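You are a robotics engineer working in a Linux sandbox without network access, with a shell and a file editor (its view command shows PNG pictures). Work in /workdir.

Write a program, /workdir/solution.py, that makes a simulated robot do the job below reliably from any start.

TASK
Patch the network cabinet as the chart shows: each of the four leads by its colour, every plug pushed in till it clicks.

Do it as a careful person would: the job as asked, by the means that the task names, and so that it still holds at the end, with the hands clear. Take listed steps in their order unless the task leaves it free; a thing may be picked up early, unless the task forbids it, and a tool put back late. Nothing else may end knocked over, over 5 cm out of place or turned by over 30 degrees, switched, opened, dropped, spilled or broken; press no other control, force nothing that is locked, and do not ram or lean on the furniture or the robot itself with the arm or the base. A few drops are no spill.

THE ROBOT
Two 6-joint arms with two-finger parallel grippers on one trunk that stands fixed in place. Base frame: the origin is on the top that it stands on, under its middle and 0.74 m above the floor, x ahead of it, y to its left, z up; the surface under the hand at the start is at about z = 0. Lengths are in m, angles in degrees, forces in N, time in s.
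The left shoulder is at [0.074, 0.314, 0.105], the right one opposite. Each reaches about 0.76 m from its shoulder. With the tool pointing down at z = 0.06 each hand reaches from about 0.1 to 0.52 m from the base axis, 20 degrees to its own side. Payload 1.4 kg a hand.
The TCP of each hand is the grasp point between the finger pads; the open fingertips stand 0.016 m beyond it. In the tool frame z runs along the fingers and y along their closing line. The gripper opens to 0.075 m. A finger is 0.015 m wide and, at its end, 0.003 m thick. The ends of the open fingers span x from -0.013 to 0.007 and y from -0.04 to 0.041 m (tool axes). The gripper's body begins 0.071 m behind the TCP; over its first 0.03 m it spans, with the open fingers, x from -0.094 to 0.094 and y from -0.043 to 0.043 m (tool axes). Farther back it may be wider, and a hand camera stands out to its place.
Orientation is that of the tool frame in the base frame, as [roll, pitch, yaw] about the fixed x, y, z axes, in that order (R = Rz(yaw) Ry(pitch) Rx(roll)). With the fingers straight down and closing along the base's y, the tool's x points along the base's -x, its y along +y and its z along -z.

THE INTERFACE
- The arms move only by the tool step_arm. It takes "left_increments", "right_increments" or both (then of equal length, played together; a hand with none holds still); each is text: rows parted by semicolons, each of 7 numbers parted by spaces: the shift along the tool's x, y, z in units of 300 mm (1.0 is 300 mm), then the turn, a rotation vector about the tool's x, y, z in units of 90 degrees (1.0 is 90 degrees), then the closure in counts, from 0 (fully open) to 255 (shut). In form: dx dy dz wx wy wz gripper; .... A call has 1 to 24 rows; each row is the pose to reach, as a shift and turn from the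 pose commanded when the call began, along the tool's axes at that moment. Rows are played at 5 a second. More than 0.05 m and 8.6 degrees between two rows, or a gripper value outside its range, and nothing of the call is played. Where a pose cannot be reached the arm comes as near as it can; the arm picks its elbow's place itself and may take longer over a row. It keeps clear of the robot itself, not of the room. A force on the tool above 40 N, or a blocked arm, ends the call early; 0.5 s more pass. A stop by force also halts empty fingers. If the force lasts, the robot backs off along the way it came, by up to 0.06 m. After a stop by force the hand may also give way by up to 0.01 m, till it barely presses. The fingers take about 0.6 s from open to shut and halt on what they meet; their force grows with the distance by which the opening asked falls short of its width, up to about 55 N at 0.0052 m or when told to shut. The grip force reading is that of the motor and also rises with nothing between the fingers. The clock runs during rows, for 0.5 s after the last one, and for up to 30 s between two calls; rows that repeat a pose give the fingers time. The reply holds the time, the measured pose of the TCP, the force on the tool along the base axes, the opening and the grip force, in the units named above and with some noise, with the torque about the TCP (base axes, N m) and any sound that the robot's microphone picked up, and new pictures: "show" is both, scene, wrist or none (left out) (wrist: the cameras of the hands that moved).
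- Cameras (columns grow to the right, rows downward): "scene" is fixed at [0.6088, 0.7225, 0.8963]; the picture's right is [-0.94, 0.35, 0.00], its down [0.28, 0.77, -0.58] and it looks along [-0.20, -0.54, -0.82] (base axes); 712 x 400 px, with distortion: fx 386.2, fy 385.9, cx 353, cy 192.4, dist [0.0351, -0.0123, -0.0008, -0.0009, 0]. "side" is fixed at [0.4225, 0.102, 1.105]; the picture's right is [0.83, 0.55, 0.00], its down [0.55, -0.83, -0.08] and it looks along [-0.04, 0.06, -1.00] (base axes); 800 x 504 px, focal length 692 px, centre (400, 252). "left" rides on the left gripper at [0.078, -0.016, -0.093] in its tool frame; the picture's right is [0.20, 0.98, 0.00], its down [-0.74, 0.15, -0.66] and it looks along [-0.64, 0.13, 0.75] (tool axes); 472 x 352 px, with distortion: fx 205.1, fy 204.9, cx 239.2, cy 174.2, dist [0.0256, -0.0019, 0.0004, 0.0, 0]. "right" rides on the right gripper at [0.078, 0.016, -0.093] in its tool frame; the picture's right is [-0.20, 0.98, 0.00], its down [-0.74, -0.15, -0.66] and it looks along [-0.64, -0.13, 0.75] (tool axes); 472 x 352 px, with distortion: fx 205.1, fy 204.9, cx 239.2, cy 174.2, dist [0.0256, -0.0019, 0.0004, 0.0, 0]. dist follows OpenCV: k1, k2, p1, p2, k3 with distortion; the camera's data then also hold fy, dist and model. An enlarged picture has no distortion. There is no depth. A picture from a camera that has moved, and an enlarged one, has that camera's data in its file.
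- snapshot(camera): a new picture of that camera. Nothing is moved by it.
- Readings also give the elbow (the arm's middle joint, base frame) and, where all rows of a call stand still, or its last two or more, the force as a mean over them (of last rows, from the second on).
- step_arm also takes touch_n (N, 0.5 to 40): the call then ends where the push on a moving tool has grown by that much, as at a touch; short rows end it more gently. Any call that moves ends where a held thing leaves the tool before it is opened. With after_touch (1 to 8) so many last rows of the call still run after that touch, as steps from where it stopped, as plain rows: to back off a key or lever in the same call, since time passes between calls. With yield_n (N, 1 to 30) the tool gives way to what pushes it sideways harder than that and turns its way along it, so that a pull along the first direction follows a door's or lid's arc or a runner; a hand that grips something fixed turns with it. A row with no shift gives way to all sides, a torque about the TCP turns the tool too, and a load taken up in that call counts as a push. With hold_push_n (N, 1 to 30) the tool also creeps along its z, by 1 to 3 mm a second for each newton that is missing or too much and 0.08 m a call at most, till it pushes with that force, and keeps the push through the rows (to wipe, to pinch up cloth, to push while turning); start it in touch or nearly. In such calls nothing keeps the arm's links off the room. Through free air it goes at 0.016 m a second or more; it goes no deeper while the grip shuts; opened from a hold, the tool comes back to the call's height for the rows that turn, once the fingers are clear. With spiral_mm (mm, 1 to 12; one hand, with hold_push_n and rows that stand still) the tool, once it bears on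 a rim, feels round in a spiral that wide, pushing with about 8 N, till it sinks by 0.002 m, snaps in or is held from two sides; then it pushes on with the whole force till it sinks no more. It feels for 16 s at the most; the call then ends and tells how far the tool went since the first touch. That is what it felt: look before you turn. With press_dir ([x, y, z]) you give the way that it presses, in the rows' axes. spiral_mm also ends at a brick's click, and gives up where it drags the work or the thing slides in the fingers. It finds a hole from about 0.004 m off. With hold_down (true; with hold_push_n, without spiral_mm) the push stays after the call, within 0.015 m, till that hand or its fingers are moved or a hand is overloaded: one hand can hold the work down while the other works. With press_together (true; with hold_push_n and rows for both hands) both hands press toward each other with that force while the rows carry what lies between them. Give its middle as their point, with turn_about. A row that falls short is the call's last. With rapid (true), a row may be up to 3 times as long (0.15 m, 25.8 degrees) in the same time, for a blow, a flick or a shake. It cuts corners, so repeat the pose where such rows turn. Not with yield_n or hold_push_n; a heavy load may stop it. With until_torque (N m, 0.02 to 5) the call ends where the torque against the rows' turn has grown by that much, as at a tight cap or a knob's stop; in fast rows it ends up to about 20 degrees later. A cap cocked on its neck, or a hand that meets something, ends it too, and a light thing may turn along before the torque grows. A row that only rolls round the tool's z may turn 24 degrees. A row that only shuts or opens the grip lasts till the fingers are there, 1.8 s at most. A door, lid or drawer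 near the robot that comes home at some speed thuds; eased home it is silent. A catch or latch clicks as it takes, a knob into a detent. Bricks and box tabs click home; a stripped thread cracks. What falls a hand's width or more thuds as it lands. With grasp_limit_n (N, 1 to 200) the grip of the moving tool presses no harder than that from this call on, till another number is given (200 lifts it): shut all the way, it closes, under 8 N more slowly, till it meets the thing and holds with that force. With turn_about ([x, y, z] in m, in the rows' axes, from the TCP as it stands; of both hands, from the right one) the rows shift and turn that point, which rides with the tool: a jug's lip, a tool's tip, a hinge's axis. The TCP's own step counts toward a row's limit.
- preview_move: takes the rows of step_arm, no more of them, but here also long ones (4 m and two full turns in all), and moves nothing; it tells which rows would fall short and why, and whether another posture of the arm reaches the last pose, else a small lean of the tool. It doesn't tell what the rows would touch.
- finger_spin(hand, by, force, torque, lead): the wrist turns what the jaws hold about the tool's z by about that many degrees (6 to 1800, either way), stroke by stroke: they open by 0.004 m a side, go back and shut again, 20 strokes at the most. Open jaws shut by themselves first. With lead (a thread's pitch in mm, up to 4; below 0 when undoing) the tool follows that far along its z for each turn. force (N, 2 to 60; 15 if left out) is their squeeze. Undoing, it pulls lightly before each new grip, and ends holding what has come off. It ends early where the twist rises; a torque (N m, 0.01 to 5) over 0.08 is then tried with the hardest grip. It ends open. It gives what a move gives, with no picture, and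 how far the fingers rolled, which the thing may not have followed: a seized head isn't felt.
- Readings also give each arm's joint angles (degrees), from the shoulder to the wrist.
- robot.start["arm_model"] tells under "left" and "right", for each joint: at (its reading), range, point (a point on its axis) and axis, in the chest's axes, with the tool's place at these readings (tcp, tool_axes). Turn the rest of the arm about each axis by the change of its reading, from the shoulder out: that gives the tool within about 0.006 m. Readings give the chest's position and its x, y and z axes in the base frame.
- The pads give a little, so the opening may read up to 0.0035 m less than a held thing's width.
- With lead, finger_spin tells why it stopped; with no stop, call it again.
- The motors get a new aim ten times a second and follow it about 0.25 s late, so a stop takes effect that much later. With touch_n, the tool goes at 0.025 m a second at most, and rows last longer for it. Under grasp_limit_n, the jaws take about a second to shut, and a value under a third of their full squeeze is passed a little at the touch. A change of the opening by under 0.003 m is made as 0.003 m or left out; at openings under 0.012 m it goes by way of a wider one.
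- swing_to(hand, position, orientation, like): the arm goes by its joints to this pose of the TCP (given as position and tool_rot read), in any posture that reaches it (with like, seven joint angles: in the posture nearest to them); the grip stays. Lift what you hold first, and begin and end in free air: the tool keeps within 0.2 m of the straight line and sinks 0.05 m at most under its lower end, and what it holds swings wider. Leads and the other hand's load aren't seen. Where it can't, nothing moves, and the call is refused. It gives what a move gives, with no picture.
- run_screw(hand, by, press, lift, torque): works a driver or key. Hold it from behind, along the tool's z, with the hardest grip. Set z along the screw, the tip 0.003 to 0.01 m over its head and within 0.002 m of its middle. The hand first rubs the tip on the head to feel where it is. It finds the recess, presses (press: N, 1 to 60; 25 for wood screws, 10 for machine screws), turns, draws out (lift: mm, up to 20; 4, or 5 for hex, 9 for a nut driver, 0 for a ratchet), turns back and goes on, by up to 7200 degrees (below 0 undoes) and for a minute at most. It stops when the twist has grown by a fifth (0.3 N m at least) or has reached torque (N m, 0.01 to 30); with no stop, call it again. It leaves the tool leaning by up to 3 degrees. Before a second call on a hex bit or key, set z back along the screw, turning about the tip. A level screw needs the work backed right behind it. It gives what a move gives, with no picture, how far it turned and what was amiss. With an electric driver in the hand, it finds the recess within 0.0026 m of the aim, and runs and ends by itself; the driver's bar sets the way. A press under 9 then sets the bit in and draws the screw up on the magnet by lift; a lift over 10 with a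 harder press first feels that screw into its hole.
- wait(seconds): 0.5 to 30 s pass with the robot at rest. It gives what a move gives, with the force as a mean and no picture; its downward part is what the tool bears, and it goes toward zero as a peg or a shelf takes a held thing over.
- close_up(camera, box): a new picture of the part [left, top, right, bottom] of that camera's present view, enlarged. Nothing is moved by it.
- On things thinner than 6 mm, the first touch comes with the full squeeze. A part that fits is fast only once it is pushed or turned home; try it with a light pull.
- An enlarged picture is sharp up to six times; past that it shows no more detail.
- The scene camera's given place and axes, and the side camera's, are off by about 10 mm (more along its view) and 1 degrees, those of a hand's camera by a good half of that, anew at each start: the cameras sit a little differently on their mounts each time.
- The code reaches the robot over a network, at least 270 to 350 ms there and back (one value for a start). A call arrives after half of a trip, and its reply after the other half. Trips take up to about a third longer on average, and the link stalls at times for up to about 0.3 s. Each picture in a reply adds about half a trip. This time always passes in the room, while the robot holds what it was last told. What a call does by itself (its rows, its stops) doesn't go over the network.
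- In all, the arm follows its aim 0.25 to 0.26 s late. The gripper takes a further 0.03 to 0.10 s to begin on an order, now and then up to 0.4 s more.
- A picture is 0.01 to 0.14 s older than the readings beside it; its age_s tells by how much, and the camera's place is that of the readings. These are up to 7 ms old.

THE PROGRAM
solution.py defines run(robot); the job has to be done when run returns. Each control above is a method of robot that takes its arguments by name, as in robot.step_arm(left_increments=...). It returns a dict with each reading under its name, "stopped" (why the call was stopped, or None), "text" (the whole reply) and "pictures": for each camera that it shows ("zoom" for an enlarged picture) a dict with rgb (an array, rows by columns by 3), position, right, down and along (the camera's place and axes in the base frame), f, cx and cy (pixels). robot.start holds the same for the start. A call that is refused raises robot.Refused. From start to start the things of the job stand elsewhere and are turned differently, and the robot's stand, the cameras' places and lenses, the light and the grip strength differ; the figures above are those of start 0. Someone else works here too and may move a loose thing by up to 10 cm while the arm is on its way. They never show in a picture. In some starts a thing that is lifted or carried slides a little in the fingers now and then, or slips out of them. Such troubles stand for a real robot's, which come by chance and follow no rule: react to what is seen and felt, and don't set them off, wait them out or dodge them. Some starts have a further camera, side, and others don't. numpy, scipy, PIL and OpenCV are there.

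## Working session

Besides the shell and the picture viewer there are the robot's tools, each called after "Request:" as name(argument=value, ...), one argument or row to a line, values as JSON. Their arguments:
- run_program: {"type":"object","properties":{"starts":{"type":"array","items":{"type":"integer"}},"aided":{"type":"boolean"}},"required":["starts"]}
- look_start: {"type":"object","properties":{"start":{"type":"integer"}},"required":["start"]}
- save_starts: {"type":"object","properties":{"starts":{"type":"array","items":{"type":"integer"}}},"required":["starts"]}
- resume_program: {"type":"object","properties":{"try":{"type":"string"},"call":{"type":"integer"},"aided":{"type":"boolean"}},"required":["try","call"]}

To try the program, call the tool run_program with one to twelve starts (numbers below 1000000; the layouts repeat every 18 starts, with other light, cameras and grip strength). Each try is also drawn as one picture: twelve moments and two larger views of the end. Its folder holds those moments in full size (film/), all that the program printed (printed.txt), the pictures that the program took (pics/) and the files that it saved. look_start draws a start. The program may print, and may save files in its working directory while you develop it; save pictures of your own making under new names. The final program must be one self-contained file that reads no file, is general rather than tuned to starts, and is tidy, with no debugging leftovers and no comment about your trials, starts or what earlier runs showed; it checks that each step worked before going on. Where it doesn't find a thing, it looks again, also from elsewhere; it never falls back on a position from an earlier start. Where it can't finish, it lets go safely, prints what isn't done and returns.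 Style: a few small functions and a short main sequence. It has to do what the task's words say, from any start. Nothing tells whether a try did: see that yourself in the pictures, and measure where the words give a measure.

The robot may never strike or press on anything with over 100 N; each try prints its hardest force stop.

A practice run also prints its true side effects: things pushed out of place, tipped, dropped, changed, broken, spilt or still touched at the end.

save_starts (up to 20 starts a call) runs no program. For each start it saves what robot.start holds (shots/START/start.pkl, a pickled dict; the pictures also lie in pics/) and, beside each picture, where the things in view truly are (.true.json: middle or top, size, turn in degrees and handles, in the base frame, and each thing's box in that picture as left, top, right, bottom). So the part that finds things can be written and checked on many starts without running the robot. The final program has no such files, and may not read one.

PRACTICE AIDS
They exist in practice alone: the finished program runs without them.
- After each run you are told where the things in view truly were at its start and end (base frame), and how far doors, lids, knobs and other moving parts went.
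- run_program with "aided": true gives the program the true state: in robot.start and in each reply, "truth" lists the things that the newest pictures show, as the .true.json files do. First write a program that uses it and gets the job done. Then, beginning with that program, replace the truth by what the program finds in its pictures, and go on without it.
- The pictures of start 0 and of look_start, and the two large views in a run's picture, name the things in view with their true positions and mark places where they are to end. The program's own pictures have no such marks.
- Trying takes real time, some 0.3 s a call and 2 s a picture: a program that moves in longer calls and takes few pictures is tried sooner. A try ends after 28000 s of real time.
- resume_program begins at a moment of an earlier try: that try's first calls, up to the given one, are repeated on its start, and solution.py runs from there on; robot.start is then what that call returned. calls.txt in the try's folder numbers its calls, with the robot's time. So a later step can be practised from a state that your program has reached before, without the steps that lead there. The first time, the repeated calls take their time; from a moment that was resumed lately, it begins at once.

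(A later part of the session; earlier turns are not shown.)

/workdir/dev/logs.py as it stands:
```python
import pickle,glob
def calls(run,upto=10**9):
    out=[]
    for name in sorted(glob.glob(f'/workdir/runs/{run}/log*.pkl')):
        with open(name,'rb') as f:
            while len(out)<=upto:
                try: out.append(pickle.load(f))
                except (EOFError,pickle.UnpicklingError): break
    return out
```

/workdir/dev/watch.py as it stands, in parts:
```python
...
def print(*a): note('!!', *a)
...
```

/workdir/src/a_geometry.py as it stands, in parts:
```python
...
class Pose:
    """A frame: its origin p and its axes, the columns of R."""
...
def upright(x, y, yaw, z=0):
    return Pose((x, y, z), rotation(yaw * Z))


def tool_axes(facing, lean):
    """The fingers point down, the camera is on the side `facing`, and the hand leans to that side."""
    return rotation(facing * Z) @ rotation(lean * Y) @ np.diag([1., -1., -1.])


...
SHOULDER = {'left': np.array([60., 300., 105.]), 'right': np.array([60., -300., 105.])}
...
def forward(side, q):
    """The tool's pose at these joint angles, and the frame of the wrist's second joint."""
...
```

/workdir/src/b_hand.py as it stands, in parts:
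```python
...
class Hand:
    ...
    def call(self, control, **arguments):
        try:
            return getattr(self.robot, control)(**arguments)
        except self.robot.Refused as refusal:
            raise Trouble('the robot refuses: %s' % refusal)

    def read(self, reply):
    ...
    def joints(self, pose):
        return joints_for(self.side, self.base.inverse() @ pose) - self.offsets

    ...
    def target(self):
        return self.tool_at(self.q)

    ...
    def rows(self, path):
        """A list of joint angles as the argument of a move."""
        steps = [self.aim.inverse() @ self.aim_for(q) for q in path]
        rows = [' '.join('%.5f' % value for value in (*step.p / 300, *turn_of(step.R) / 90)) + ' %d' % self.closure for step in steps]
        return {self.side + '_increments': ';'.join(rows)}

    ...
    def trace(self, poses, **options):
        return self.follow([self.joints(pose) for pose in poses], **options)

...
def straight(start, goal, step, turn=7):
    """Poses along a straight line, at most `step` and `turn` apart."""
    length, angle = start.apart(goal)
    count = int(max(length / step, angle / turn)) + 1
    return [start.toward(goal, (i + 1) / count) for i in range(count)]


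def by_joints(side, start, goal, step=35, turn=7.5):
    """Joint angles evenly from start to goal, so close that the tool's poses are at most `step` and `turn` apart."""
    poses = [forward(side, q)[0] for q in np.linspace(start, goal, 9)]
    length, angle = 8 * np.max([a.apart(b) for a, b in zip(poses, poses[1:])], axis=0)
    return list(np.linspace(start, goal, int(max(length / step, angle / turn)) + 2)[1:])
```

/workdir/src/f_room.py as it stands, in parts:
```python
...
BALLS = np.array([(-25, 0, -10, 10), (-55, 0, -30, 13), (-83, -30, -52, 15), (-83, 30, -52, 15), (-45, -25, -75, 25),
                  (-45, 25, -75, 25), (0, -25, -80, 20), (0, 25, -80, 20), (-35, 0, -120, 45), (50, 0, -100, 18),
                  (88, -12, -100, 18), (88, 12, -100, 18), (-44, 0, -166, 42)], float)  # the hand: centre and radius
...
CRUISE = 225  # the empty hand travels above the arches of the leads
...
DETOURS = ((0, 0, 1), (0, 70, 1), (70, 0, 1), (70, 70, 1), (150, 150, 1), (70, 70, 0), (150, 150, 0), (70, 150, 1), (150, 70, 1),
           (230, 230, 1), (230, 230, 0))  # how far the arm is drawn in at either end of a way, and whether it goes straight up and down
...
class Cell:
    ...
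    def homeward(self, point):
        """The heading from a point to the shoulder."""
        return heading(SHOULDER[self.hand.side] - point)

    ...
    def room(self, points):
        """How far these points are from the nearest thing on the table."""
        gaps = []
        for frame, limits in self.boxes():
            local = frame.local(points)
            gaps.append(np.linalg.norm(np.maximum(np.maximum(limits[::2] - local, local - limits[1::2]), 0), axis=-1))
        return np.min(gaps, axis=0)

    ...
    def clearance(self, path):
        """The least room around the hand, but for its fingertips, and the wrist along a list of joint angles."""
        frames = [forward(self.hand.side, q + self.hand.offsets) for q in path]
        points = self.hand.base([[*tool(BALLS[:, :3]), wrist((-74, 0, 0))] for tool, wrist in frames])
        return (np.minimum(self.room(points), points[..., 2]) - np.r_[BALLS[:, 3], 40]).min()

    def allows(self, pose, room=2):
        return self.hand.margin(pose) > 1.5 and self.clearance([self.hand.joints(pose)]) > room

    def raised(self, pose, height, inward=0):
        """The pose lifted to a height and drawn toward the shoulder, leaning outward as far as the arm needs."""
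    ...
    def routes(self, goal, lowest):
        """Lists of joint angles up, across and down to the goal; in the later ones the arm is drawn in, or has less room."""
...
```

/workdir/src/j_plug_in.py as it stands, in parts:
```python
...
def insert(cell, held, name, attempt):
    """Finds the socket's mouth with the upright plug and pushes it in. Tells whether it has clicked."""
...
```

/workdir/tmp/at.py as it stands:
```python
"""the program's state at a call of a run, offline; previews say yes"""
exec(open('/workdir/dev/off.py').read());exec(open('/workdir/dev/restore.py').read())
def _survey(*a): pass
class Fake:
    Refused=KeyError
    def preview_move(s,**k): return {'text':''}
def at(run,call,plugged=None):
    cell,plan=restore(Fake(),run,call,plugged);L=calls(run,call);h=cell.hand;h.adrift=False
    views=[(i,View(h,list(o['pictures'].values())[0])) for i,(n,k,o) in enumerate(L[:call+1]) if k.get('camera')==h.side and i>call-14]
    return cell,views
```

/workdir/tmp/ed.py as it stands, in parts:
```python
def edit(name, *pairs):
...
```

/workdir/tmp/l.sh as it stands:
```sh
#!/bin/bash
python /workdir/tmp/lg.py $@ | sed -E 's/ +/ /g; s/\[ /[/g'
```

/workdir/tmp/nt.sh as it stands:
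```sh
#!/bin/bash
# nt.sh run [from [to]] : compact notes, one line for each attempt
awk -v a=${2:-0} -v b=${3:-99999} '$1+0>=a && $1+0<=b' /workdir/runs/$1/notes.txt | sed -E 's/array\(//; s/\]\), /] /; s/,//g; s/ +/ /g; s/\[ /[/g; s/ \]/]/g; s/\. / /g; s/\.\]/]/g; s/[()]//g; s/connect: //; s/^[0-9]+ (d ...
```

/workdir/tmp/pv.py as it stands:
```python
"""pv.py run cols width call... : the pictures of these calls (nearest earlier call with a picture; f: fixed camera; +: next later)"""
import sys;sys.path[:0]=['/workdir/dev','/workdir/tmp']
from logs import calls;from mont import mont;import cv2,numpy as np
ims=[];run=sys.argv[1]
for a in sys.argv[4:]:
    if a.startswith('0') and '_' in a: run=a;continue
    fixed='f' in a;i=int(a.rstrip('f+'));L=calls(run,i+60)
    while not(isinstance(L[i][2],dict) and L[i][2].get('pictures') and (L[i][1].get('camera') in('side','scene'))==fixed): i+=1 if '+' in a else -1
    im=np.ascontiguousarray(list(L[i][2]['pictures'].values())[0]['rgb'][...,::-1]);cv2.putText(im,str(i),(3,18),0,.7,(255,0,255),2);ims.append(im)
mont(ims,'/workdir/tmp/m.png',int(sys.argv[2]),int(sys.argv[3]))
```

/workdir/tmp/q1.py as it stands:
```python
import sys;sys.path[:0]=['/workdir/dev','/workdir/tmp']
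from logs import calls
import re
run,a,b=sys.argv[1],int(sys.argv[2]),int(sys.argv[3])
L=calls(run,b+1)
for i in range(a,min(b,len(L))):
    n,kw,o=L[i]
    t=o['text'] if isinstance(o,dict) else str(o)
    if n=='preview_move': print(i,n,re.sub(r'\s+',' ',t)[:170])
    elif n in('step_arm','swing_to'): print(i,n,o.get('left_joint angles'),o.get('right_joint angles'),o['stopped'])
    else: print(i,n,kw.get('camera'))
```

```bash
cd /workdir && cat dev/restore.py; cat > tmp/t70.py <<'E'
exec(open('/workdir/tmp/at.py').read())
cell,views=at('062_start85',491,{'BEDROOM':'green','1':'green','WALL PAD':'red'})
h=cell.hand
print(h.q, h.target.p, cell.clearance([h.q]))
def detail(q):
    tool,wrist=forward(h.side,q+h.offsets)
    pts=h.base([*tool(BALLS[:,:3]),wrist((-74,0,0))])
    r=np.minimum(cell.room(pts),pts[...,2])-np.r_[BALLS[:,3],40]
    return r.argmin(),r.min().round(1),pts[r.argmin()]
print(detail(h.q))
near=cell.cabinet((260,30,0))
for swivel,out,turn in product((-40,0,40),(210,300),(0,85)):
    facing = cell.homeward(cell.cabinet.p) + swivel
    pose = cell.raised(Pose(upright(*SHOULDER[h.side][:2], facing)(-out * X), tool_axes(facing + turn, 0)), CRUISE + 10)
    if pose and cell.allows(pose,15):
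        print(swivel,out,turn,h.joints(pose),len(list(cell.routes(pose,CRUISE))))
        start=h.target
        for first,last,steep in DETOURS[:7]:
            stops=(start,steep*225,0),(start,225,first),(pose,225,last),(pose,steep*225,0)
            stops=start,*(cell.raised(*s) for s in stops),pose
            stops=[h.joints(s) for s in stops if s]
            path=sum([by_joints(h.side,a,b,25) if abs(a-b).max()>.05 else [] for a,b in zip(stops,stops[1:])],[])
            w=min(path,key=lambda q:detail(q)[1]);print('   ',first,last,steep,w,detail(w))
        break
E
python3 tmp/t70.py
```

```text
def restore(robot, run, upto, plugged=None):
    """the cell as it was at a call of an earlier run"""
    import types
    if hasattr(robot, 'r'): open('parent', 'w').write(run)
    G = {}; exec(open('/workdir/dev/logs.py').read(), G); L = G['calls'](run, upto)
    side, cp2, cR2, plan = pickle.load(open(f'/workdir/runs/{run}/cell.pkl', 'rb'))
    h = Hand(types.SimpleNamespace(start=L[0][2]), side); h.robot = robot
    for n, k, o in L[1:]:
        if side + '_position' in o: h.read(o)
        if n == 'swing_to' and k['hand'] == side: a = k['orientation']; h.aim = Pose(np.array(k['position']) * 1e3, rotation(a[2] * Z) @ rotation(a[1] * Y) @ rotation(a[0] * X))
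        if side + '_increments' in k and n == 'step_arm':
            r = np.array(k[side + '_increments'].split(';')[-1].split(), float); h.closure = int(r[6]); h.aim = h.aim @ Pose(r[:3] * 300, rotation(r[3:6] * 90))
            if o['stopped'] or 'out of reach' in o['text']: h.aim = h.reading
            elif 'hold_push_n' in k: h.aim = h.reading + -max(h.force[2], 0) / 1.2 * Z
    h.adrift = True
    h.offsets, mp, mR, cp, cR, bp, bR = pickle.load(open(f'/workdir/runs/{run}/cal.pkl', 'rb')); h.mount = Pose(mp, mR); h.base = Pose(bp, bR)
    cell = Cell(h, Pose(cp, cR)); cell.chart = Pose(cp2, cR2); cell.plugged = dict(plugged or {})
    robot.start = L[0][2]; _survey((cell, plan), robot)
    return cell, plan
[-88.   21.   96.   57.5  82.5 113.7] [137.7 -93.9  53.6] 10.551539229696125
(np.int64(13), np.float64(10.6), array([ 69. , -62.2, 283.5]))
-40 210 0 [-76.1 -16.1  90.2  84.5  92.2   1.2] 0
    0 0 1 [-88.2  14.2  67.9  82.4  80.9 113.6] (np.int64(13), np.float64(-6.5), array([ 63.5, -23.6, 443.8]))
    0 70 1 [-88.2  14.2  67.9  82.4  80.9 113.6] (np.int64(13), np.float64(-6.5), array([ 63.5, -23.6, 443.8]))
    70 0 1 [-90.6  -1.4  85.7  80.8  80.3 111.2] (np.int64(12), np.float64(-20.1), array([ 51.9,  27.3, 371.7]))
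    70 70 1 [-90.6  -1.4  85.7  80.8  80.3 111.2] (np.int64(12), np.float64(-20.1), array([ 51.9,  27.3, 371.7]))
    150 150 1 [-91.3   0.7  81.1  83.3  80.1 110.5] (np.int64(12), np.float64(-23.7), array([ 48.3,  21.3, 381.3]))
    70 70 0 [-90.6  -1.4  85.7  80.8  80.3 111.2] (np.int64(12), np.float64(-20.1), array([ 51.9,  27.3, 371.7]))
    150 150 0 [-92.5  -2.   97.6  73.7  80.5 109.4] (np.int64(12), np.float64(-28.1), array([ 43.9,  24.4, 321.5]))
```

```bash
cd /workdir && tmp/l.sh 062_start80 125 740 | cut -c1-200 | head -40; python3 tmp/q1.py 062_start80 129 175 | cut -c1-200
```

```text
125 [-21 42 54] is [-20 39 63] F [1 -5 20] 13.7 
126 [-21 42 50] is [-20 39 61] F [2 -6 22] 13.5 snap 
127 [-20 39 63] is [-20 40 64] F [3 -4 -2] 13.5 
128 grasp=200 [-20 39 63] is [-20 40 64] F [1 -1 0] 28.5 
129 [-20 26 96] is [-20 26 93] F [0 0 -1] 28.5 
132 [-75 -98 228] is [-75 -98 227] F [-2 3 3] 28.5 
139 [-270 32 39] is [-270 31 40] F [6 -6 -1] 20.6 
142 [-270 32 54] is [-270 32 54] F [4 -5 -1] 20.6 
144 grasp=200 [-270 32 59] is [-273 35 62] F [3 -3 -1] 28.5 
145 [-281 42 96] is [-285 47 99] F [-1 1 -1] 28.5 
148 [49 -128 225] is [-85 102 298] F [-1 -1 -2] 28.5 the arm was blocked; the commanded pose is now the 
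706 [-83 97 306] is [-83 97 305] F [-1 0 1] 28.5 
708 grasp=200 [-82 95 307] is [-83 95 308] F [0 0 1] 28.5 
709 [-69 70 327] is [-71 73 326] F [-1 1 0] 28.5 
712 [49 -128 225] is [47 -127 225] F [0 2 2] 28.5 
717 [-75 -98 225] is [-72 -99 224] F [1 -2 -3] 28.5 
724 [-269 32 40] is [-268 32 42] F [-2 0 2] 20.6 
731 [-261 30 41] is [-261 31 42] F [4 -5 -1] 20.6 
737 [-243 47 41] is [-242 45 39] F [-5 5 2] 20.6 
[1 56 39 76 92 93]
129 step_arm [15.3, 13.6, 0.0, 93.5, 51.1, 80.2, -19.0] [-59.9, -25.4, 0.0, 88.3, 85.9, 90.4, 0.1] None
130 preview_move every row is in reach
131 preview_move every row is in reach
132 step_arm [-1.9, 3.8, 0.0, 73.1, 82.0, 88.3, 2.2] [-59.9, -25.4, 0.0, 88.3, 85.9, 90.4, 0.1] None
133 snapshot left
134 close_up left
135 preview_move every row is in reach
136 close_up side
137 preview_move every row is in reach
138 preview_move every row is in reach
139 step_arm [-4.4, 57.4, 0.0, 36.1, 76.8, 87.7, -97.6] [-59.9, -25.4, 0.0, 88.3, 85.9, 90.4, 0.1] None
140 snapshot left
141 close_up left
142 step_arm [-4.3, 60.4, 0.0, 27.2, 82.8, 87.7, -97.5] [-59.9, -25.4, 0.0, 88.3, 85.9, 90.4, 0.1] None
143 swing_to [-4.3, 61.8, 0.0, 22.9, 84.5, 87.7, -97.5] [-59.9, -25.4, 0.0, 88.3, 85.9, 90.4, 0.1] None
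144 step_arm [-4.3, 61.8, 0.0, 22.9, 84.5, 87.8, -97.5] [-59.9, -25.4, 0.0, 88.3, 85.9, 90.4, 0.1] None
145 step_arm [-4.5, 61.7, 0.0, 15.7, 84.8, 87.6, -97.6] [-59.9, -25.4, 0.0, 88.3, 85.9, 90.4, 0.1] None
146 preview_move every row is in reach
147 preview_move every row is in reach
148 step_arm [14.9, 43.9, 0.0, 1.2, 88.9, 92.1, -5.8] [-60.1, -25.4, 0.0, 88.3, 85.9, 90.3, 0.1] stopped in row 22 (left hand): the arm was blocked; the commanded pose is now the measured one
149 preview_move left hand would fall short: row 1, 2, 3, 4, 5, 6, 7, 8, 9, 10 (row 1: joint 3, 4 at its end (1 is at the shoulder); short by 0.001 m and 5.0 degrees; another posture of t
150 preview_move left hand would fall short: row 1, 2, 3, 4, 5, 6, 7, 8, 9, 10, 11, 12, 13, 14, 15 (row 1: joint 3, 4 at its end (1 is at the shoulder); short by 0.001 m and 5.0 degrees; 
151 preview_move left hand would fall short: row 1, 2, 3, 4, 5, 6, 7, 8, 9, 10, 11 (row 1: joint 3, 4 at its end (1 is at the shoulder); short by 0.001 m and 5.0 degrees; another posture 
152 preview_move left hand would fall short: row 1, 2, 3, 4, 5, 6, 7, 8, 9, 10, 11, 12, 13, 14, 15, 16 (row 1: joint 3, 4 at its end (1 is at the shoulder); short by 0.001 m and 5.0 degre
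153 preview_move left hand would fall short: row 1, 2, 3, 4, 5, 6, 7, 8, 9, 10, 11, 12 (row 1: joint 3, 4 at its end (1 is at the shoulder); short by 0.001 m and 5.0 degrees; another post
154 preview_move left hand would fall short: row 1, 2, 3, 4, 5, 6, 7, 8, 9, 10, 11, 12, 13, 14, 15, 16 (row 1: joint 3, 4 at its end (1 is at the shoulder); short by 0.001 m and 5.0 degre
155 preview_move left hand would fall short: row 1, 2, 3, 4, 5, 6, 7, 8, 9, 10, 11, 12 (row 1: joint 3, 4 at its end (1 is at the shoulder); short by 0.001 m and 5.0 degrees; another post
156 preview_move left hand would fall short: row 1, 2, 3, 4, 5, 6, 7, 8, 9, 10, 11, 12, 13, 14, 15 (row 1: joint 3, 4 at its end (1 is at the shoulder); short by 0.001 m and 5.0 degrees; 
157 preview_move left hand would fall short: row 1, 2, 3, 4, 5, 6, 7, 8, 9, 10, 11, 12, 13, 14, 15, 16, 17, 18, 19 (row 1: joint 3, 4 at its end (1 is at the shoulder); short by 0.001 m a
158 preview_move left hand would fall short: row 1, 2, 3, 4, 5, 6, 7, 8, 9, 10, 11, 12, 13, 14, 15 (row 1: joint 3, 4 at its end (1 is at the shoulder); short by 0.001 m and 5.0 degrees; 
159 preview_move left hand would fall short: row 1, 2, 3, 4, 5, 6, 7, 8, 9, 10, 11, 12, 13, 14, 15, 16, 17, 18, 19, 20 (row 1: joint 3, 4 at its end (1 is at the shoulder); short by 0.001
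160 preview_move left hand would fall short: row 1, 2, 3, 4, 5, 6, 7, 8, 9, 10, 11, 12, 13 (row 1: joint 3, 4 at its end (1 is at the shoulder); short by 0.001 m and 5.0 degrees; another 
161 preview_move left hand would fall short: row 1, 2, 3, 4, 5, 6, 7, 8, 9, 10, 11, 12, 13, 14, 15, 16, 17, 18, 19, 20 (row 1: joint 3, 4 at its end (1 is at the shoulder); short by 0.001
162 preview_move left hand would fall short: row 1, 2, 3, 4, 5, 6, 7, 8, 9, 10, 11, 12, 13 (row 1: joint 3, 4 at its end (1 is at the shoulder); short by 0.001 m and 5.0 degrees; another 
163 preview_move left hand would fall short: row 1, 2, 3, 4, 5, 6, 7, 8, 9, 10, 11, 12, 13, 14, 15, 16 (row 1: joint 3, 4 at its end (1 is at the shoulder); short by 0.001 m and 5.0 degre
164 preview_move left hand would fall short: row 1, 2, 3, 4, 5, 6, 7, 8, 9, 10, 11, 12, 13, 14, 15, 16, 17, 18, 19, 20, 21, 22 (row 1: joint 3, 4 at its end (1 is at the shoulder); short 
165 preview_move left hand would fall short: row 1, 2, 3, 4, 5, 6, 7, 8, 9, 10, 11, 12, 13, 14, 15, 16, 17 (row 1: joint 3, 4 at its end (1 is at the shoulder); short by 0.001 m and 5.0 d
166 preview_move left hand would fall short: row 1, 2, 3, 4, 5, 6, 7, 8, 9, 10, 11, 12, 13, 14, 15, 16, 17, 18, 19, 20, 21, 22 (row 1: joint 3, 4 at its end (1 is at the shoulder); short 
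167 preview_move left hand would fall short: row 1, 2, 3, 4, 5, 6, 7, 8, 9, 10, 11, 12, 13, 14, 15, 16, 17, 18 (row 1: joint 3, 4 at its end (1 is at the shoulder); short by 0.001 m and 5
168 preview_move left hand would fall short: row 1, 2, 3, 4, 5, 6, 7, 8, 9, 10, 11, 12, 13, 14, 15, 16, 17, 18, 19, 20, 21, 22 (row 1: joint 3, 4 at its end (1 is at the shoulder); short 
169 preview_move left hand would fall short: row 1, 2, 3, 4, 5, 6, 7, 8, 9, 10, 11, 12, 13, 14, 15, 16, 17, 18 (row 1: joint 3, 4 at its end (1 is at the shoulder); short by 0.001 m and 5
170 preview_move left hand would fall short: row 1, 2, 3, 4, 5, 6, 7, 8, 9, 10, 11, 12, 13, 14 (row 1: joint 3, 4 at its end (1 is at the shoulder); short by 0.001 m and 5.0 degrees; anot
171 preview_move left hand would fall short: row 1, 2, 3, 4, 5, 6, 7, 8, 9, 10, 11, 12, 13, 14, 15, 16, 17, 18 (row 1: joint 3, 4 at its end (1 is at the shoulder); short by 0.001 m and 5
172 preview_move left hand would fall short: row 1, 2, 3, 4, 5, 6, 7, 8, 9, 10, 11, 12, 13, 14, 15, 16 (row 1: joint 3, 4 at its end (1 is at the shoulder); short by 0.001 m and 5.0 degre
173 preview_move left hand would fall short: row 1, 2, 3, 4, 5, 6, 7, 8, 9, 10, 11, 12, 13, 14, 15, 16, 17, 18, 19 (row 1: joint 3, 4 at its end (1 is at the shoulder); short by 0.001 m a
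174 preview_move left hand would fall short: row 1, 2, 3, 4, 5, 6, 7, 8, 9, 10, 11, 12, 13 (row 1: joint 3, 4 at its end (1 is at the shoulder); short by 0.001 m and 5.0 degrees; another 
```

```bash
cd /workdir && tmp/l.sh 062_start80 908 1060 | cut -c1-200 | head -40; python3 tmp/q1.py 062_start80 908 948 | cut -c1-120; V=1 tmp/nt.sh 062_start80 1000 1115
```

```text
908 [26 42 60] is [26 43 61] F [0 2 4] 13.5 
909 grasp=200 [26 42 60] is [26 42 60] F [-1 2 0] 28.5 
910 [27 32 93] is [27 32 92] F [1 -2 -2] 28.5 
913 [19 -46 224] is [20 -46 224] F [-1 3 3] 28.5 
920 [169 16 47] is [169 16 49] F [1 -1 2] 21.5 
926 [173 5 45] is [171 5 44] F [0 -1 0] 28.5 
932 [175 3 44] is [175 2 44] F [0 -2 -1] 21.5 
938 [175 3 49] is [175 4 49] F [0 1 -1] 28.5 
944 [173 17 44] is [173 17 44] F [-1 -5 -1] 21.5 
948 [173 17 59] is [173 18 58] F [0 -3 -1] 21.5 
950 grasp=200 [173 18 63] is [173 19 63] F [0 -3 -2] 28.5 
951 [178 19 98] is [177 19 98] F [-1 -4 -2] 28.5 
954 [49 -128 225] is [48 -129 225] F [0 3 2] 28.5 
959 [196 -126 226] is [196 -126 226] F [-1 -1 -1] 28.5 
966 [174 7 42] is [174 7 43] F [0 0 1] 28.5 
972 [174 3 44] is [174 3 44] F [1 2 0] 21.5 
978 [174 3 51] is [174 4 50] F [0 0 -1] 28.5 
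984 [174 3 46] is [174 3 46] F [1 4 0] 21.5 
990 [174 4 49] is [173 3 48] F [1 3 0] 28.5 
994 [174 4 64] is [174 4 62] F [0 0 -2] 28.5 
996 grasp=200 [174 4 68] is [174 4 67] F [0 0 -3] 28.5 
997 [174 4 103] is [174 4 101] F [0 0 -1] 28.5 
1002 [51 -120 226] is [50 -120 225] F [0 3 1] 28.5 
1003 [49 -128 227] is [48 -128 227] F [1 1 2] 28.5 
1008 [196 -126 225] is [196 -124 226] F [0 0 1] 28.5 
1015 [178 -4 39] is [179 -4 40] F [-1 -4 0] 20.6 
1020 [179 -5 33] is [180 -4 34] F [-1 -5 0] 20.6 
1021 [179 -5 21] is [180 -5 23] F [-1 0 1] 20.6 
1022 [178 -6 19] is [179 -6 19] F [0 -4 -1] 20.6 
1023 [179 -6 21] is [179 -5 20] F [0 -2 -1] 20.6 
1025 [179 -6 17] is [179 -5 19] F [-1 0 1] 20.6 
1026 [179 -6 14] is [178 -5 15] F [0 0 2] 20.6 
1027 [179 -6 11] is [179 -6 12] F [0 0 1] 20.6 
1028 [179 -6 8] is [179 -6 9] F [0 2 1] 20.6 
1029 [179 -6 5] is [178 -5 7] F [1 -1 2] 20.6 
1030 [179 -6 2] is [178 -6 4] F [1 1 2] 20.6 
1031 [179 -6 2] is [178 -6 3] F [0 1 0] 20.6 
1032 [179 -6 3] is [177 -6 4] F [0 -2 0] 20.6 
1033 grasp=50 [179 -6 3] is [178 -5 4] F [0 -3 0] 17.3 
1034 [179 -6 23] is [177 -5 21] F [0 0 -2] 17.3 
908 step_arm [23.9, 17.4, 0.0, 95.3, 48.1, 84.6, -12.0] [-60.1, -25.4, 0.0, 88.3, 85.9, 90.3, 0.1] None
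909 step_arm [23.9, 17.3, 0.0, 95.6, 48.0, 84.5, -12.0] [-60.1, -25.4, 0.0, 88.3, 85.9, 90.3, 0.1] None
910 step_arm [23.5, 14.5, 0.0, 91.9, 54.4, 84.5, -12.3] [-60.1, -25.4, 0.0, 88.3, 85.9, 90.3, 0.1] None
911 preview_move every row is in reach
912 preview_move every row is in reach
913 step_arm [27.4, -0.8, 0.0, 80.2, 84.4, 90.6, -73.1] [-60.1, -25.4, 0.0, 88.3, 85.9, 90.3, 0.1] None
914 snapshot left
915 close_up left
916 preview_move every row is in reach
917 close_up side
918 preview_move every row is in reach
919 preview_move every row is in reach
920 step_arm [51.2, 33.1, 0.0, 76.9, 75.2, 104.0, 28.7] [-60.1, -25.4, 0.0, 88.3, 85.9, 90.3, 0.1] None
921 snapshot left
922 close_up left
923 preview_move every row is in reach
924 preview_move every row is in reach
925 preview_move every row is in reach
926 step_arm [53.4, 11.5, 0.0, 106.5, 60.3, 88.7, -113.5] [-60.1, -25.4, 0.0, 88.3, 85.9, 90.3, 0.1] None
927 snapshot left
928 close_up left
929 preview_move every row is in reach
930 preview_move every row is in reach
931 preview_move every row is in reach
932 step_arm [45.6, 23.8, 0.0, 90.3, 64.0, 88.5, 18.5] [-60.1, -25.4, 0.0, 88.3, 85.9, 90.3, 0.1] None
933 snapshot left
934 close_up left
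935 preview_move every row is in reach
936 preview_move every row is in reach
937 preview_move every row is in reach
938 step_arm [54.0, 11.3, 0.0, 105.5, 61.4, 88.5, -112.6] [-60.1, -25.4, 0.0, 88.3, 85.9, 90.3, 0.1] None
939 snapshot left
940 close_up left
941 preview_move every row is in reach
942 preview_move every row is in reach
943 preview_move every row is in reach
944 step_arm [48.1, 29.6, 0.0, 82.1, 69.3, 95.9, 25.0] [-60.1, -25.4, 0.0, 88.3, 85.9, 90.3, 0.1] None
945 snapshot left
946 close_up left
947 preview_move every row is in reach

1005 inspect 3; 
1005 red 2; 1018 grasp [172 12 13] az 23 cost 51 0 0 0 20 20 | true [172 9 13] 73 33; 1047 laid [220 30 0]; 1060 grasp [204 45 7] az 45 cost 0 | true [205 41 8] 83 46; 1075 held [5.2 -0.3 7.7] 84 | -0+83 err [1 2 1]; 1077 pivot 90 0 50 -4; 1086 held [-3.2 -0.7 14] 16 | -4+20 err [2 -1 1]; mouth [0.3 0.4 -0.1] lean 16; dab [0.6 0.2 -9.3]; press [0 -0 -12] SNAP; 
1114 yellow LINE IN; 
```

```bash
cd /workdir && python3 tmp/pv.py 062_start80 3 420 921 922 928 934 1016 1017
```

```text
(no output)
```

View /workdir/tmp/m.png

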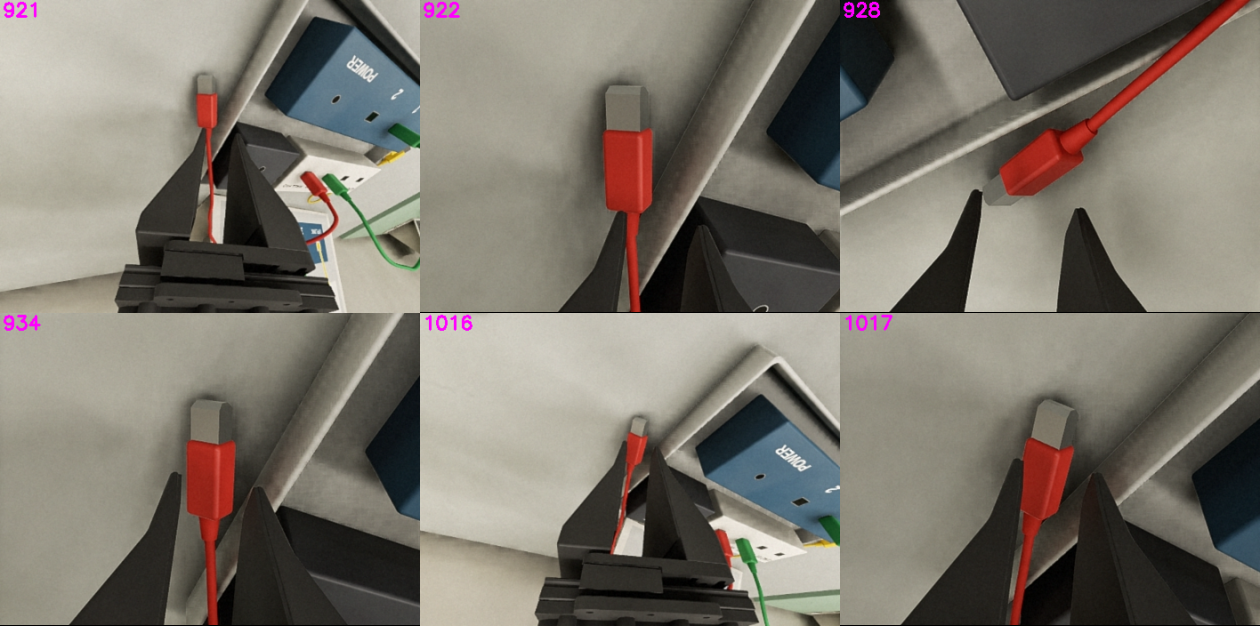

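```bash
cd /workdir && tmp/l.sh 062_start76 520 720 | cut -c1-200 | tail -22; python3 tmp/q1.py 062_start76 532 542 | cut -c1-220; V=1 tmp/nt.sh 062_start76 715 1020; tmp/l.sh 062_start76 0 1020 | grep -i -E "force|stop"
```

```text
525 [280 -64 17] is [279 -65 18] F [-1 2 1] 28.1 
527 [280 -64 13] is [279 -65 15] F [0 1 2] 28.1 
528 [280 -64 10] is [278 -66 11] F [1 1 1] 28.1 
529 [280 -64 6] is [278 -66 7] F [0 2 1] 28.1 
530 [280 -64 2] is [278 -66 4] F [2 -1 1] 28.1 
531 [280 -64 -1] is [278 -66 2] F [-2 -1 16] 27.9 
532 [280 -64 2] is [278 -66 3] F [0 1 3] 28.1 
533 grasp=50 [280 -64 2] is [280 -63 3] F [-1 -2 3] 11.2 
534 [280 -64 22] is [279 -64 23] F [-1 0 -1] 11.2 
686 [280 -64 37] is [279 -64 37] F [-1 0 -2] 11.0 
691 [280 0 46] is [280 1 46] F [-3 -1 -1] 11.2 
693 [280 0 42] is [279 0 42] F [0 1 1] 11.2 
694 [280 0 39] is [280 -1 39] F [-1 0 2] 11.2 
695 [280 0 36] is [280 -1 37] F [-1 1 1] 11.2 
696 [280 0 33] is [280 -1 34] F [0 0 1] 11.2 
697 [280 0 30] is [280 -1 30] F [0 1 1] 11.0 
698 [280 0 27] is [280 -1 28] F [0 -1 0] 11.0 
699 [280 0 26] is [280 -1 28] F [-1 -1 1] 11.0 
700 grasp=200 [280 0 26] is [280 -1 28] F [-2 -2 0] 28.1 
701 [292 -1 59] is [292 0 58] F [-1 0 -1] 28.1 
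720 [36 -17 224] is [36 -17 224] F [-1 1 -1] 28.1 
[13 -15 91 85 88 3]
532 step_arm [-59.5, -25.4, 0.0, 88.2, 86.0, 90.4, 0.2] [-51.0, -17.7, 0.0, 144.7, 53.8, 89.7, -72.6] None
533 step_arm [-59.5, -25.4, 0.0, 88.2, 86.0, 90.4, 0.2] [-51.0, -17.5, 0.0, 144.6, 53.2, 89.8, -72.7] None
534 step_arm [-59.5, -25.4, 0.0, 88.2, 86.0, 90.4, 0.2] [-51.2, -19.4, 0.0, 141.0, 59.0, 89.6, -72.7] None
535 close_up right
536 preview_move right hand would fall short: row 1, 2, 3, 4, 5, 6, 7 (row 1: the arm would meet the robot's body; short by 0.13 m and 39.0 degrees; another posture of the arm reaches the
537 preview_move right hand would fall short: row 1, 2, 3, 4, 5, 6, 7 (row 1: the arm would meet the robot's body; short by 0.138 m and 40.0 degrees; another posture of the arm reaches th
538 preview_move right hand would fall short: row 1, 2, 3, 4, 5, 6, 7 (row 1: the arm would meet the robot's body; short by 0.13 m and 39.0 degrees; another posture of the arm reaches the
539 preview_move right hand would fall short: row 1, 2, 3, 4, 5, 6, 7 (row 1: the arm would meet the robot's body; short by 0.128 m and 36.0 degrees; another posture of the arm reaches th
540 preview_move right hand would fall short: row 1, 2, 3, 4, 5, 6, 7 (row 1: the arm would meet the robot's body; short by 0.136 m and 36.0 degrees; another posture of the arm reaches th
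541 preview_move right hand would fall short: row 1, 2, 3, 4, 5, 6, 7 (row 1: the arm would meet the robot's body; short by 0.118 m and 32.0 degrees; another posture of the arm reaches th

723 inspect 6; 
723 black DC OUT; 746 grasp [318 -68 5] az -50 cost 0 | true [315 -69 6] 90 -50; 762 held [5.2 0.1 9.2] 94 | 0+90 err [2 1 1]; 769 pivot 90 0 36 -14; 785 held [-4.7 0.1 12.7] 15 | -14+32 err [1 -1 1]; mouth [0.3 -0.3 0.6] lean 15; dab [0.3 -0.6 -4.1]; press [0 -1 -8] SNAP; 
811 black POWER; 831 grasp [183 18 9] az 35 cost 8 0 0 -8 -6 28 | true [182 16 10] 72 -54; 846 held [0.9 -1.3 10.4] 71 | 0+73 err [0 2 -5]; 848 pivot 70 0 50 8; 859 held [-3.8 -0.7 14.3] 38 | 8+31 err [2 5 -5]; mouth [-12.1 1.3 -4.5] lean 38; dab [-0.6 -0.4 -0.3]; dab [5.1 3.6 0.4]; dab [-6.2 -0.1 0.2]; dab [-0.5 4.9 0.4]; dab [-0.8 -3.2 0.3]; dab [4.7 1.4 -0]; dab [-5.9 -0.2 0.3]; 930 held [-2.5 -0.8 12.7] 42 | 38+4 err [3 4 -1]; 952 pivot 80 14 50 8; 963 held [-2.3 -0.7 12.4] 43 | 8+35 err [2 3 -3]; 965 pivot 70 0 50 8; 978 held [-3.6 -0.4 12.2] 28 | 8+26 err [1 2 -2]; mouth [-2.8 0.5 -2.8] lean 27; dab [-0.2 0.2 -5.3]; press [-0 -0 -9] SNAP; 
1018 inspect 8; 1018 !! All four leads are patched.; 
1004 [88 -37 47] is [86 -39 55] F [0 -2 11] 11.2 the force on the tool passed its limit at 42 N (th 
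```

```bash
cd /workdir && python3 tmp/q1.py 062_start76 855 890 | grep -v -E "step_arm|preview" ; tmp/l.sh 062_start76 848 890; python3 tmp/pv.py 062_start76 3 420 846 859 865+ 930 963 978
```

```text
859 close_up right
873 snapshot right
850 [70 22 80] is [70 20 80] F [0 1 2] 11.2 
851 [70 25 80] is [70 22 80] F [-1 0 1] 11.2 
852 grasp=4 [70 25 80] is [70 22 79] F [1 0 -1] 11.9 
853 [70 -25 40] is [68 -3 42] F [2 2 1] 11.9 
854 grasp=50 [70 -25 40] is [68 -3 41] F [0 2 0] 11.2 
855 [70 3 91] is [70 3 89] F [-1 1 -2] 11.2 
858 [200 20 75] is [199 18 77] F [-1 0 2] 11.2 
862 [85 -28 83] is [85 -30 83] F [0 1 2] 11.2 
863 [85 -27 81] is [86 -27 80] F [-2 0 2] 11.2 
864 [84 -28 78] is [85 -29 76] F [0 0 1] 11.2 
865 [84 -27 76] is [85 -28 75] F [1 1 2] 11.2 
867 [84 -27 73] is [85 -29 73] F [1 1 1] 11.2 
868 [84 -27 70] is [85 -28 70] F [-1 1 2] 11.2 
869 [84 -27 67] is [85 -29 68] F [-1 1 1] 11.2 
870 [84 -27 64] is [85 -29 65] F [0 0 2] 11.2 
871 [84 -27 62] is [85 -28 63] F [0 -2 8] 11.2 
872 [84 -27 60] is [85 -28 63] F [0 -3 10] 11.2 
874 [85 -28 76] is [84 -29 75] F [1 -1 -1] 11.2 
875 [87 -31 75] is [86 -30 75] F [-1 1 1] 11.2 
876 [88 -32 69] is [89 -33 69] F [-1 0 2] 11.2 
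877 [86 -30 67] is [86 -31 67] F [1 0 2] 11.2 
879 [86 -30 64] is [86 -31 65] F [1 1 2] 11.2 
880 [86 -30 61] is [86 -31 63] F [1 -2 9] 11.2 
881 [86 -30 60] is [86 -31 63] F [1 -4 14] 11.2 
882 [86 -31 76] is [85 -30 76] F [1 0 -2] 11.2 
883 [87 -35 73] is [84 -33 73] F [-1 2 2] 11.2 
884 [90 -36 69] is [87 -36 69] F [-2 1 1] 11.2 
885 [89 -35 66] is [89 -35 67] F [-2 0 1] 11.2 
887 [89 -35 64] is [90 -36 64] F [-1 -1 3] 11.2 
888 [89 -35 61] is [90 -36 63] F [1 -4 14] 11.2 
889 [90 -36 76] is [89 -36 77] F [1 1 -2] 11.2 
890 [88 -29 73] is [88 -30 74] F [-1 -1 2] 11.2 
[21 -47 146 52 115 39]
```

View /workdir/tmp/m.png

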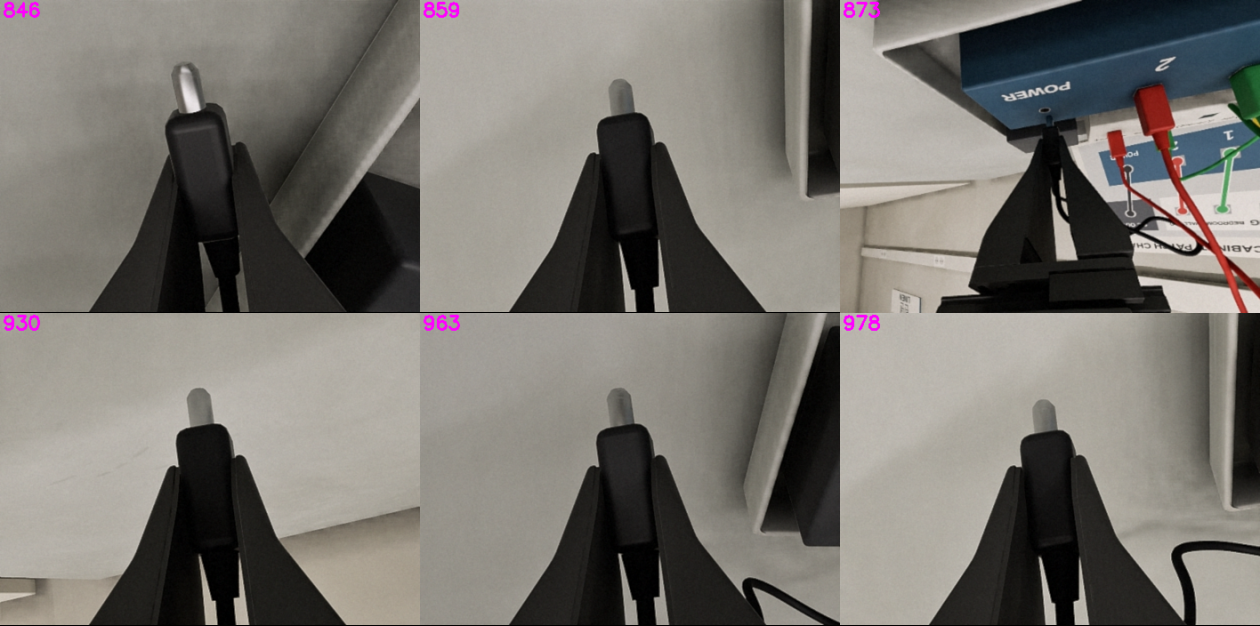

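```bash
cd /workdir && cat > tmp/ms.py <<'E'
import re,glob,sys,numpy as np
np.set_printoptions(suppress=True,precision=1,linewidth=200)
R=[]
for pat in sys.argv[1:]:
  for f in sorted(glob.glob(f'/workdir/runs/{pat}*/notes.txt')):
    cur=None;col=None
    for l in open(f):
        m=re.match(r'\d+ (green|red|yellow|black) (.*)',l)
        if m: col=m[1];name=m[2]
        v=lambda s:np.array(re.search(r'\[(.*?)\]',s)[1].split(),float)
        if ' mouth ' in l: cur=dict(m=v(l),lean=float(l.split()[-1]),dabs=[],col=col,name=name,run=f.split('/')[-2],n=l.split()[0],p=None);R.append(cur)
        elif ' dab ' in l and cur: cur['dabs'].append(v(l))
        elif ' press ' in l and cur and 'SNAP' in l: cur['p']=v(l)
for black in (0,1):
  for lo,hi in ((-30,15),(15,22),(22,28),(28,33),(33,60)):
    S=[r for r in R if lo<=r['lean']<hi and (r['col']=='black')==black];G=[r for r in S if r['p'] is not None]
    if not G: continue
    m=np.array([r['m'][:2] for r in G]);t=np.array([r['m'][:2]+r['dabs'][-1][:2] for r in G])
    print('black' if black else 'rj',lo,hi,len(S),len(G),'true',t.mean(0),t.std(0),'est-true',(m-t).mean(0),(m-t).std(0),'max',abs(t).max(0),abs(m-t).max(0),'dabs %.2f'%np.mean([len(r['dabs']) for r in S]))
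for r in R:
    if len(r['dabs'])>3 or abs(r['m'][:2]).max()>6: print(r['run'],r['n'],r['col'],r['name'],r['m'],r['lean'],len(r['dabs']),r['dabs'][-1] if r['dabs'] else '',r['p'])
E
python3 tmp/ms.py 050 05[1-9] 06
```

```text
rj -30 15 51 51 true [ 0.1 -0. ] [1.3 0.7] est-true [-0.4 -0. ] [0.5 0.5] max [3.  1.6] [1.7 1.2] dabs 1.04
rj 15 22 63 62 true [-0.3 -0.2] [1.4 0.8] est-true [-0.4  0.2] [0.7 0.7] max [3.7 1.9] [2.7 2.6] dabs 1.25
rj 22 28 48 47 true [-0.9 -0.4] [1.2 0.8] est-true [-0.5  0. ] [1.2 0.7] max [4.1 2.3] [6.3 3. ] dabs 1.50
rj 28 33 23 23 true [-1.3  0. ] [1.3 0.5] est-true [-0.4 -0.2] [1.  0.6] max [4.3 1.2] [2.3 1.5] dabs 1.39
rj 33 60 3 1 true [-1.8  0.6] [0. 0.] est-true [ 1.6 -0.2] [0. 0.] max [1.8 0.6] [1.6 0.2] dabs 3.00
black -30 15 7 6 true [1.  0.3] [1.5 0.7] est-true [ 0.3 -0. ] [0.8 1.2] max [2.5 1.1] [1.3 1.6] dabs 1.29
black 15 22 15 15 true [-0.8  0.2] [1.8 0.8] est-true [ 0.5 -0.2] [0.4 0.8] max [5.1 1.5] [1.1 1.8] dabs 1.07
black 22 28 20 20 true [-1.7 -0.1] [1.5 0.8] est-true [ 0.1 -0.1] [0.7 0.7] max [3.4 2. ] [1.9 1.7] dabs 1.45
black 28 33 9 7 true [-1.2  0.2] [3.1 0.5] est-true [0.4 0.1] [1.1 0.8] max [5.1 0.9] [1.7 1.4] dabs 2.00
black 33 60 18 12 true [-1.1 -0.2] [1.8 0.8] est-true [-1.1  0.5] [0.7 0.7] max [6.6 1.6] [1.7 1.4] dabs 2.28
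050_start36 236 red WALL PAD [-0.9  2.   0.7] 21.0 7 [-5.5  0.2 -0.4] None
050_start38 673 black POWER [-3.5 -1.6 -2.5] 31.0 7 [-6.7 -0.1 -0. ] None
050_start41 414 red 2 [ 0.9 -0.6 -0.2] 33.0 7 [-6.1 -1.4 -0. ] None
050_start48 380 yellow LINE IN [-2.6 -0.9 -2. ] 26.0 6 [ 6.3  0.1 -6.4] [  1.   1. -13.]
050_start49 514 yellow LINE IN [1.8 0.2 0.4] 25.0 7 [-5.6 -0.2  0. ] None
050_start49 738 yellow UPLINK [-2.7  2.4 -2.8] 27.0 5 [ 0.6 -3.  -7.4] [  0.  -2. -13.]
050_start50 427 yellow LINE IN [-1.3  0.8 -1.8] 20.0 5 [ 1.2 -2.6 -7.2] [  2.  -3. -10.]
050_start52 649 black POWER [-3.9  1.3 -3.8] 24.0 5 [ 0.5 -0.8 -4.4] [ 1.  0. -8.]
061_start55 1393 black POWER [-17.1   3.2  -4.9] 42.0 7 [-6.3 -0.2 -0. ] None
062_start76 873 black POWER [-12.1   1.3  -4.5] 38.0 7 [-5.9 -0.2  0.3] None
```

```bash
cd /workdir && cp -r src bak/src_062 && cat tmp/ed.py && cat > tmp/e70.py <<'E'
import sys;sys.path.insert(0,'/workdir/tmp')
from ed import edit
edit('a_geometry',
 '''beyond its length the arm stretches toward it."""''','''the arm reaches toward a pose that is too far, but never goes straight."""''',
 '(2 * upper * fore), -1, 1)','(2 * upper * fore), -1, .975)')
edit('b_hand',
 ('    def reaches(self, path):','    def trace('),
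 '''    def reach_along(self, path):
        """How many of a list of joint angles the arm could go through without meeting the robot itself."""
        count = len(path) // 24 + 1
        for first in range(count):
            short = re.search(r'short: row (\\d+)', self.call('preview_move', **self.rows(path[first::count]))['text'])
            if short:
                return first + count * (int(short[1]) - 1)
        return len(path)

    def reaches(self, pose):
        return self.reach_along([self.joints(pose)]) > 0

''',
 'not self.reaches([self.joints(self.target + -(way + 3) * Z)])','not self.reaches(self.target + -(way + 3) * Z)')
E
python3 tmp/e70.py; grep -n "def trace" -B8 src/b_hand.py | tail -12; grep -n "reaches(" src/*.py
```

```text
def edit(name, *pairs):
    path='/workdir/'+(name if '/' in name else 'src/'+name+'.py');s=open(path).read()
    for a,b in zip(pairs[::2],pairs[1::2]):
        if isinstance(a,tuple):
            i=s.index(a[0]);j=s.index(a[1],i+1) if a[1] else len(s);s=s[:i]+b+s[j:]
        else:
            assert s.count(a)==1,(name,s.count(a),a);s=s.replace(a,b)
    open(path,'w').write(s)
111-            short = re.search(r'short: row (\d+)', self.call('preview_move', **self.rows(path[first::count]))['text'])
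112-            if short:
113-                return first + count * (int(short[1]) - 1)
114-        return len(path)
115-
116-    def reaches(self, pose):
117-        return self.reach_along([self.joints(pose)]) > 0
118-
119:    def trace(self, poses, **options):
src/b_hand.py:116:    def reaches(self, pose):
src/b_hand.py:138:        while way > 0 and not self.reaches(self.target + -(way + 3) * Z):
src/f_room.py:112:        return next((way for way in islice(self.routes(poses[0], lowest), 7) if self.hand.reaches(way + then)), None)
src/j_plug_in.py:49:        if cell.hand.reaches([cell.hand.joints(pose) for pose in beyond]) and cell.route(beyond, LOW):
src/j_plug_in.py:135:        if not hand.clicked and hand.reaches([hand.joints(aim + -6 * Z)]):
```

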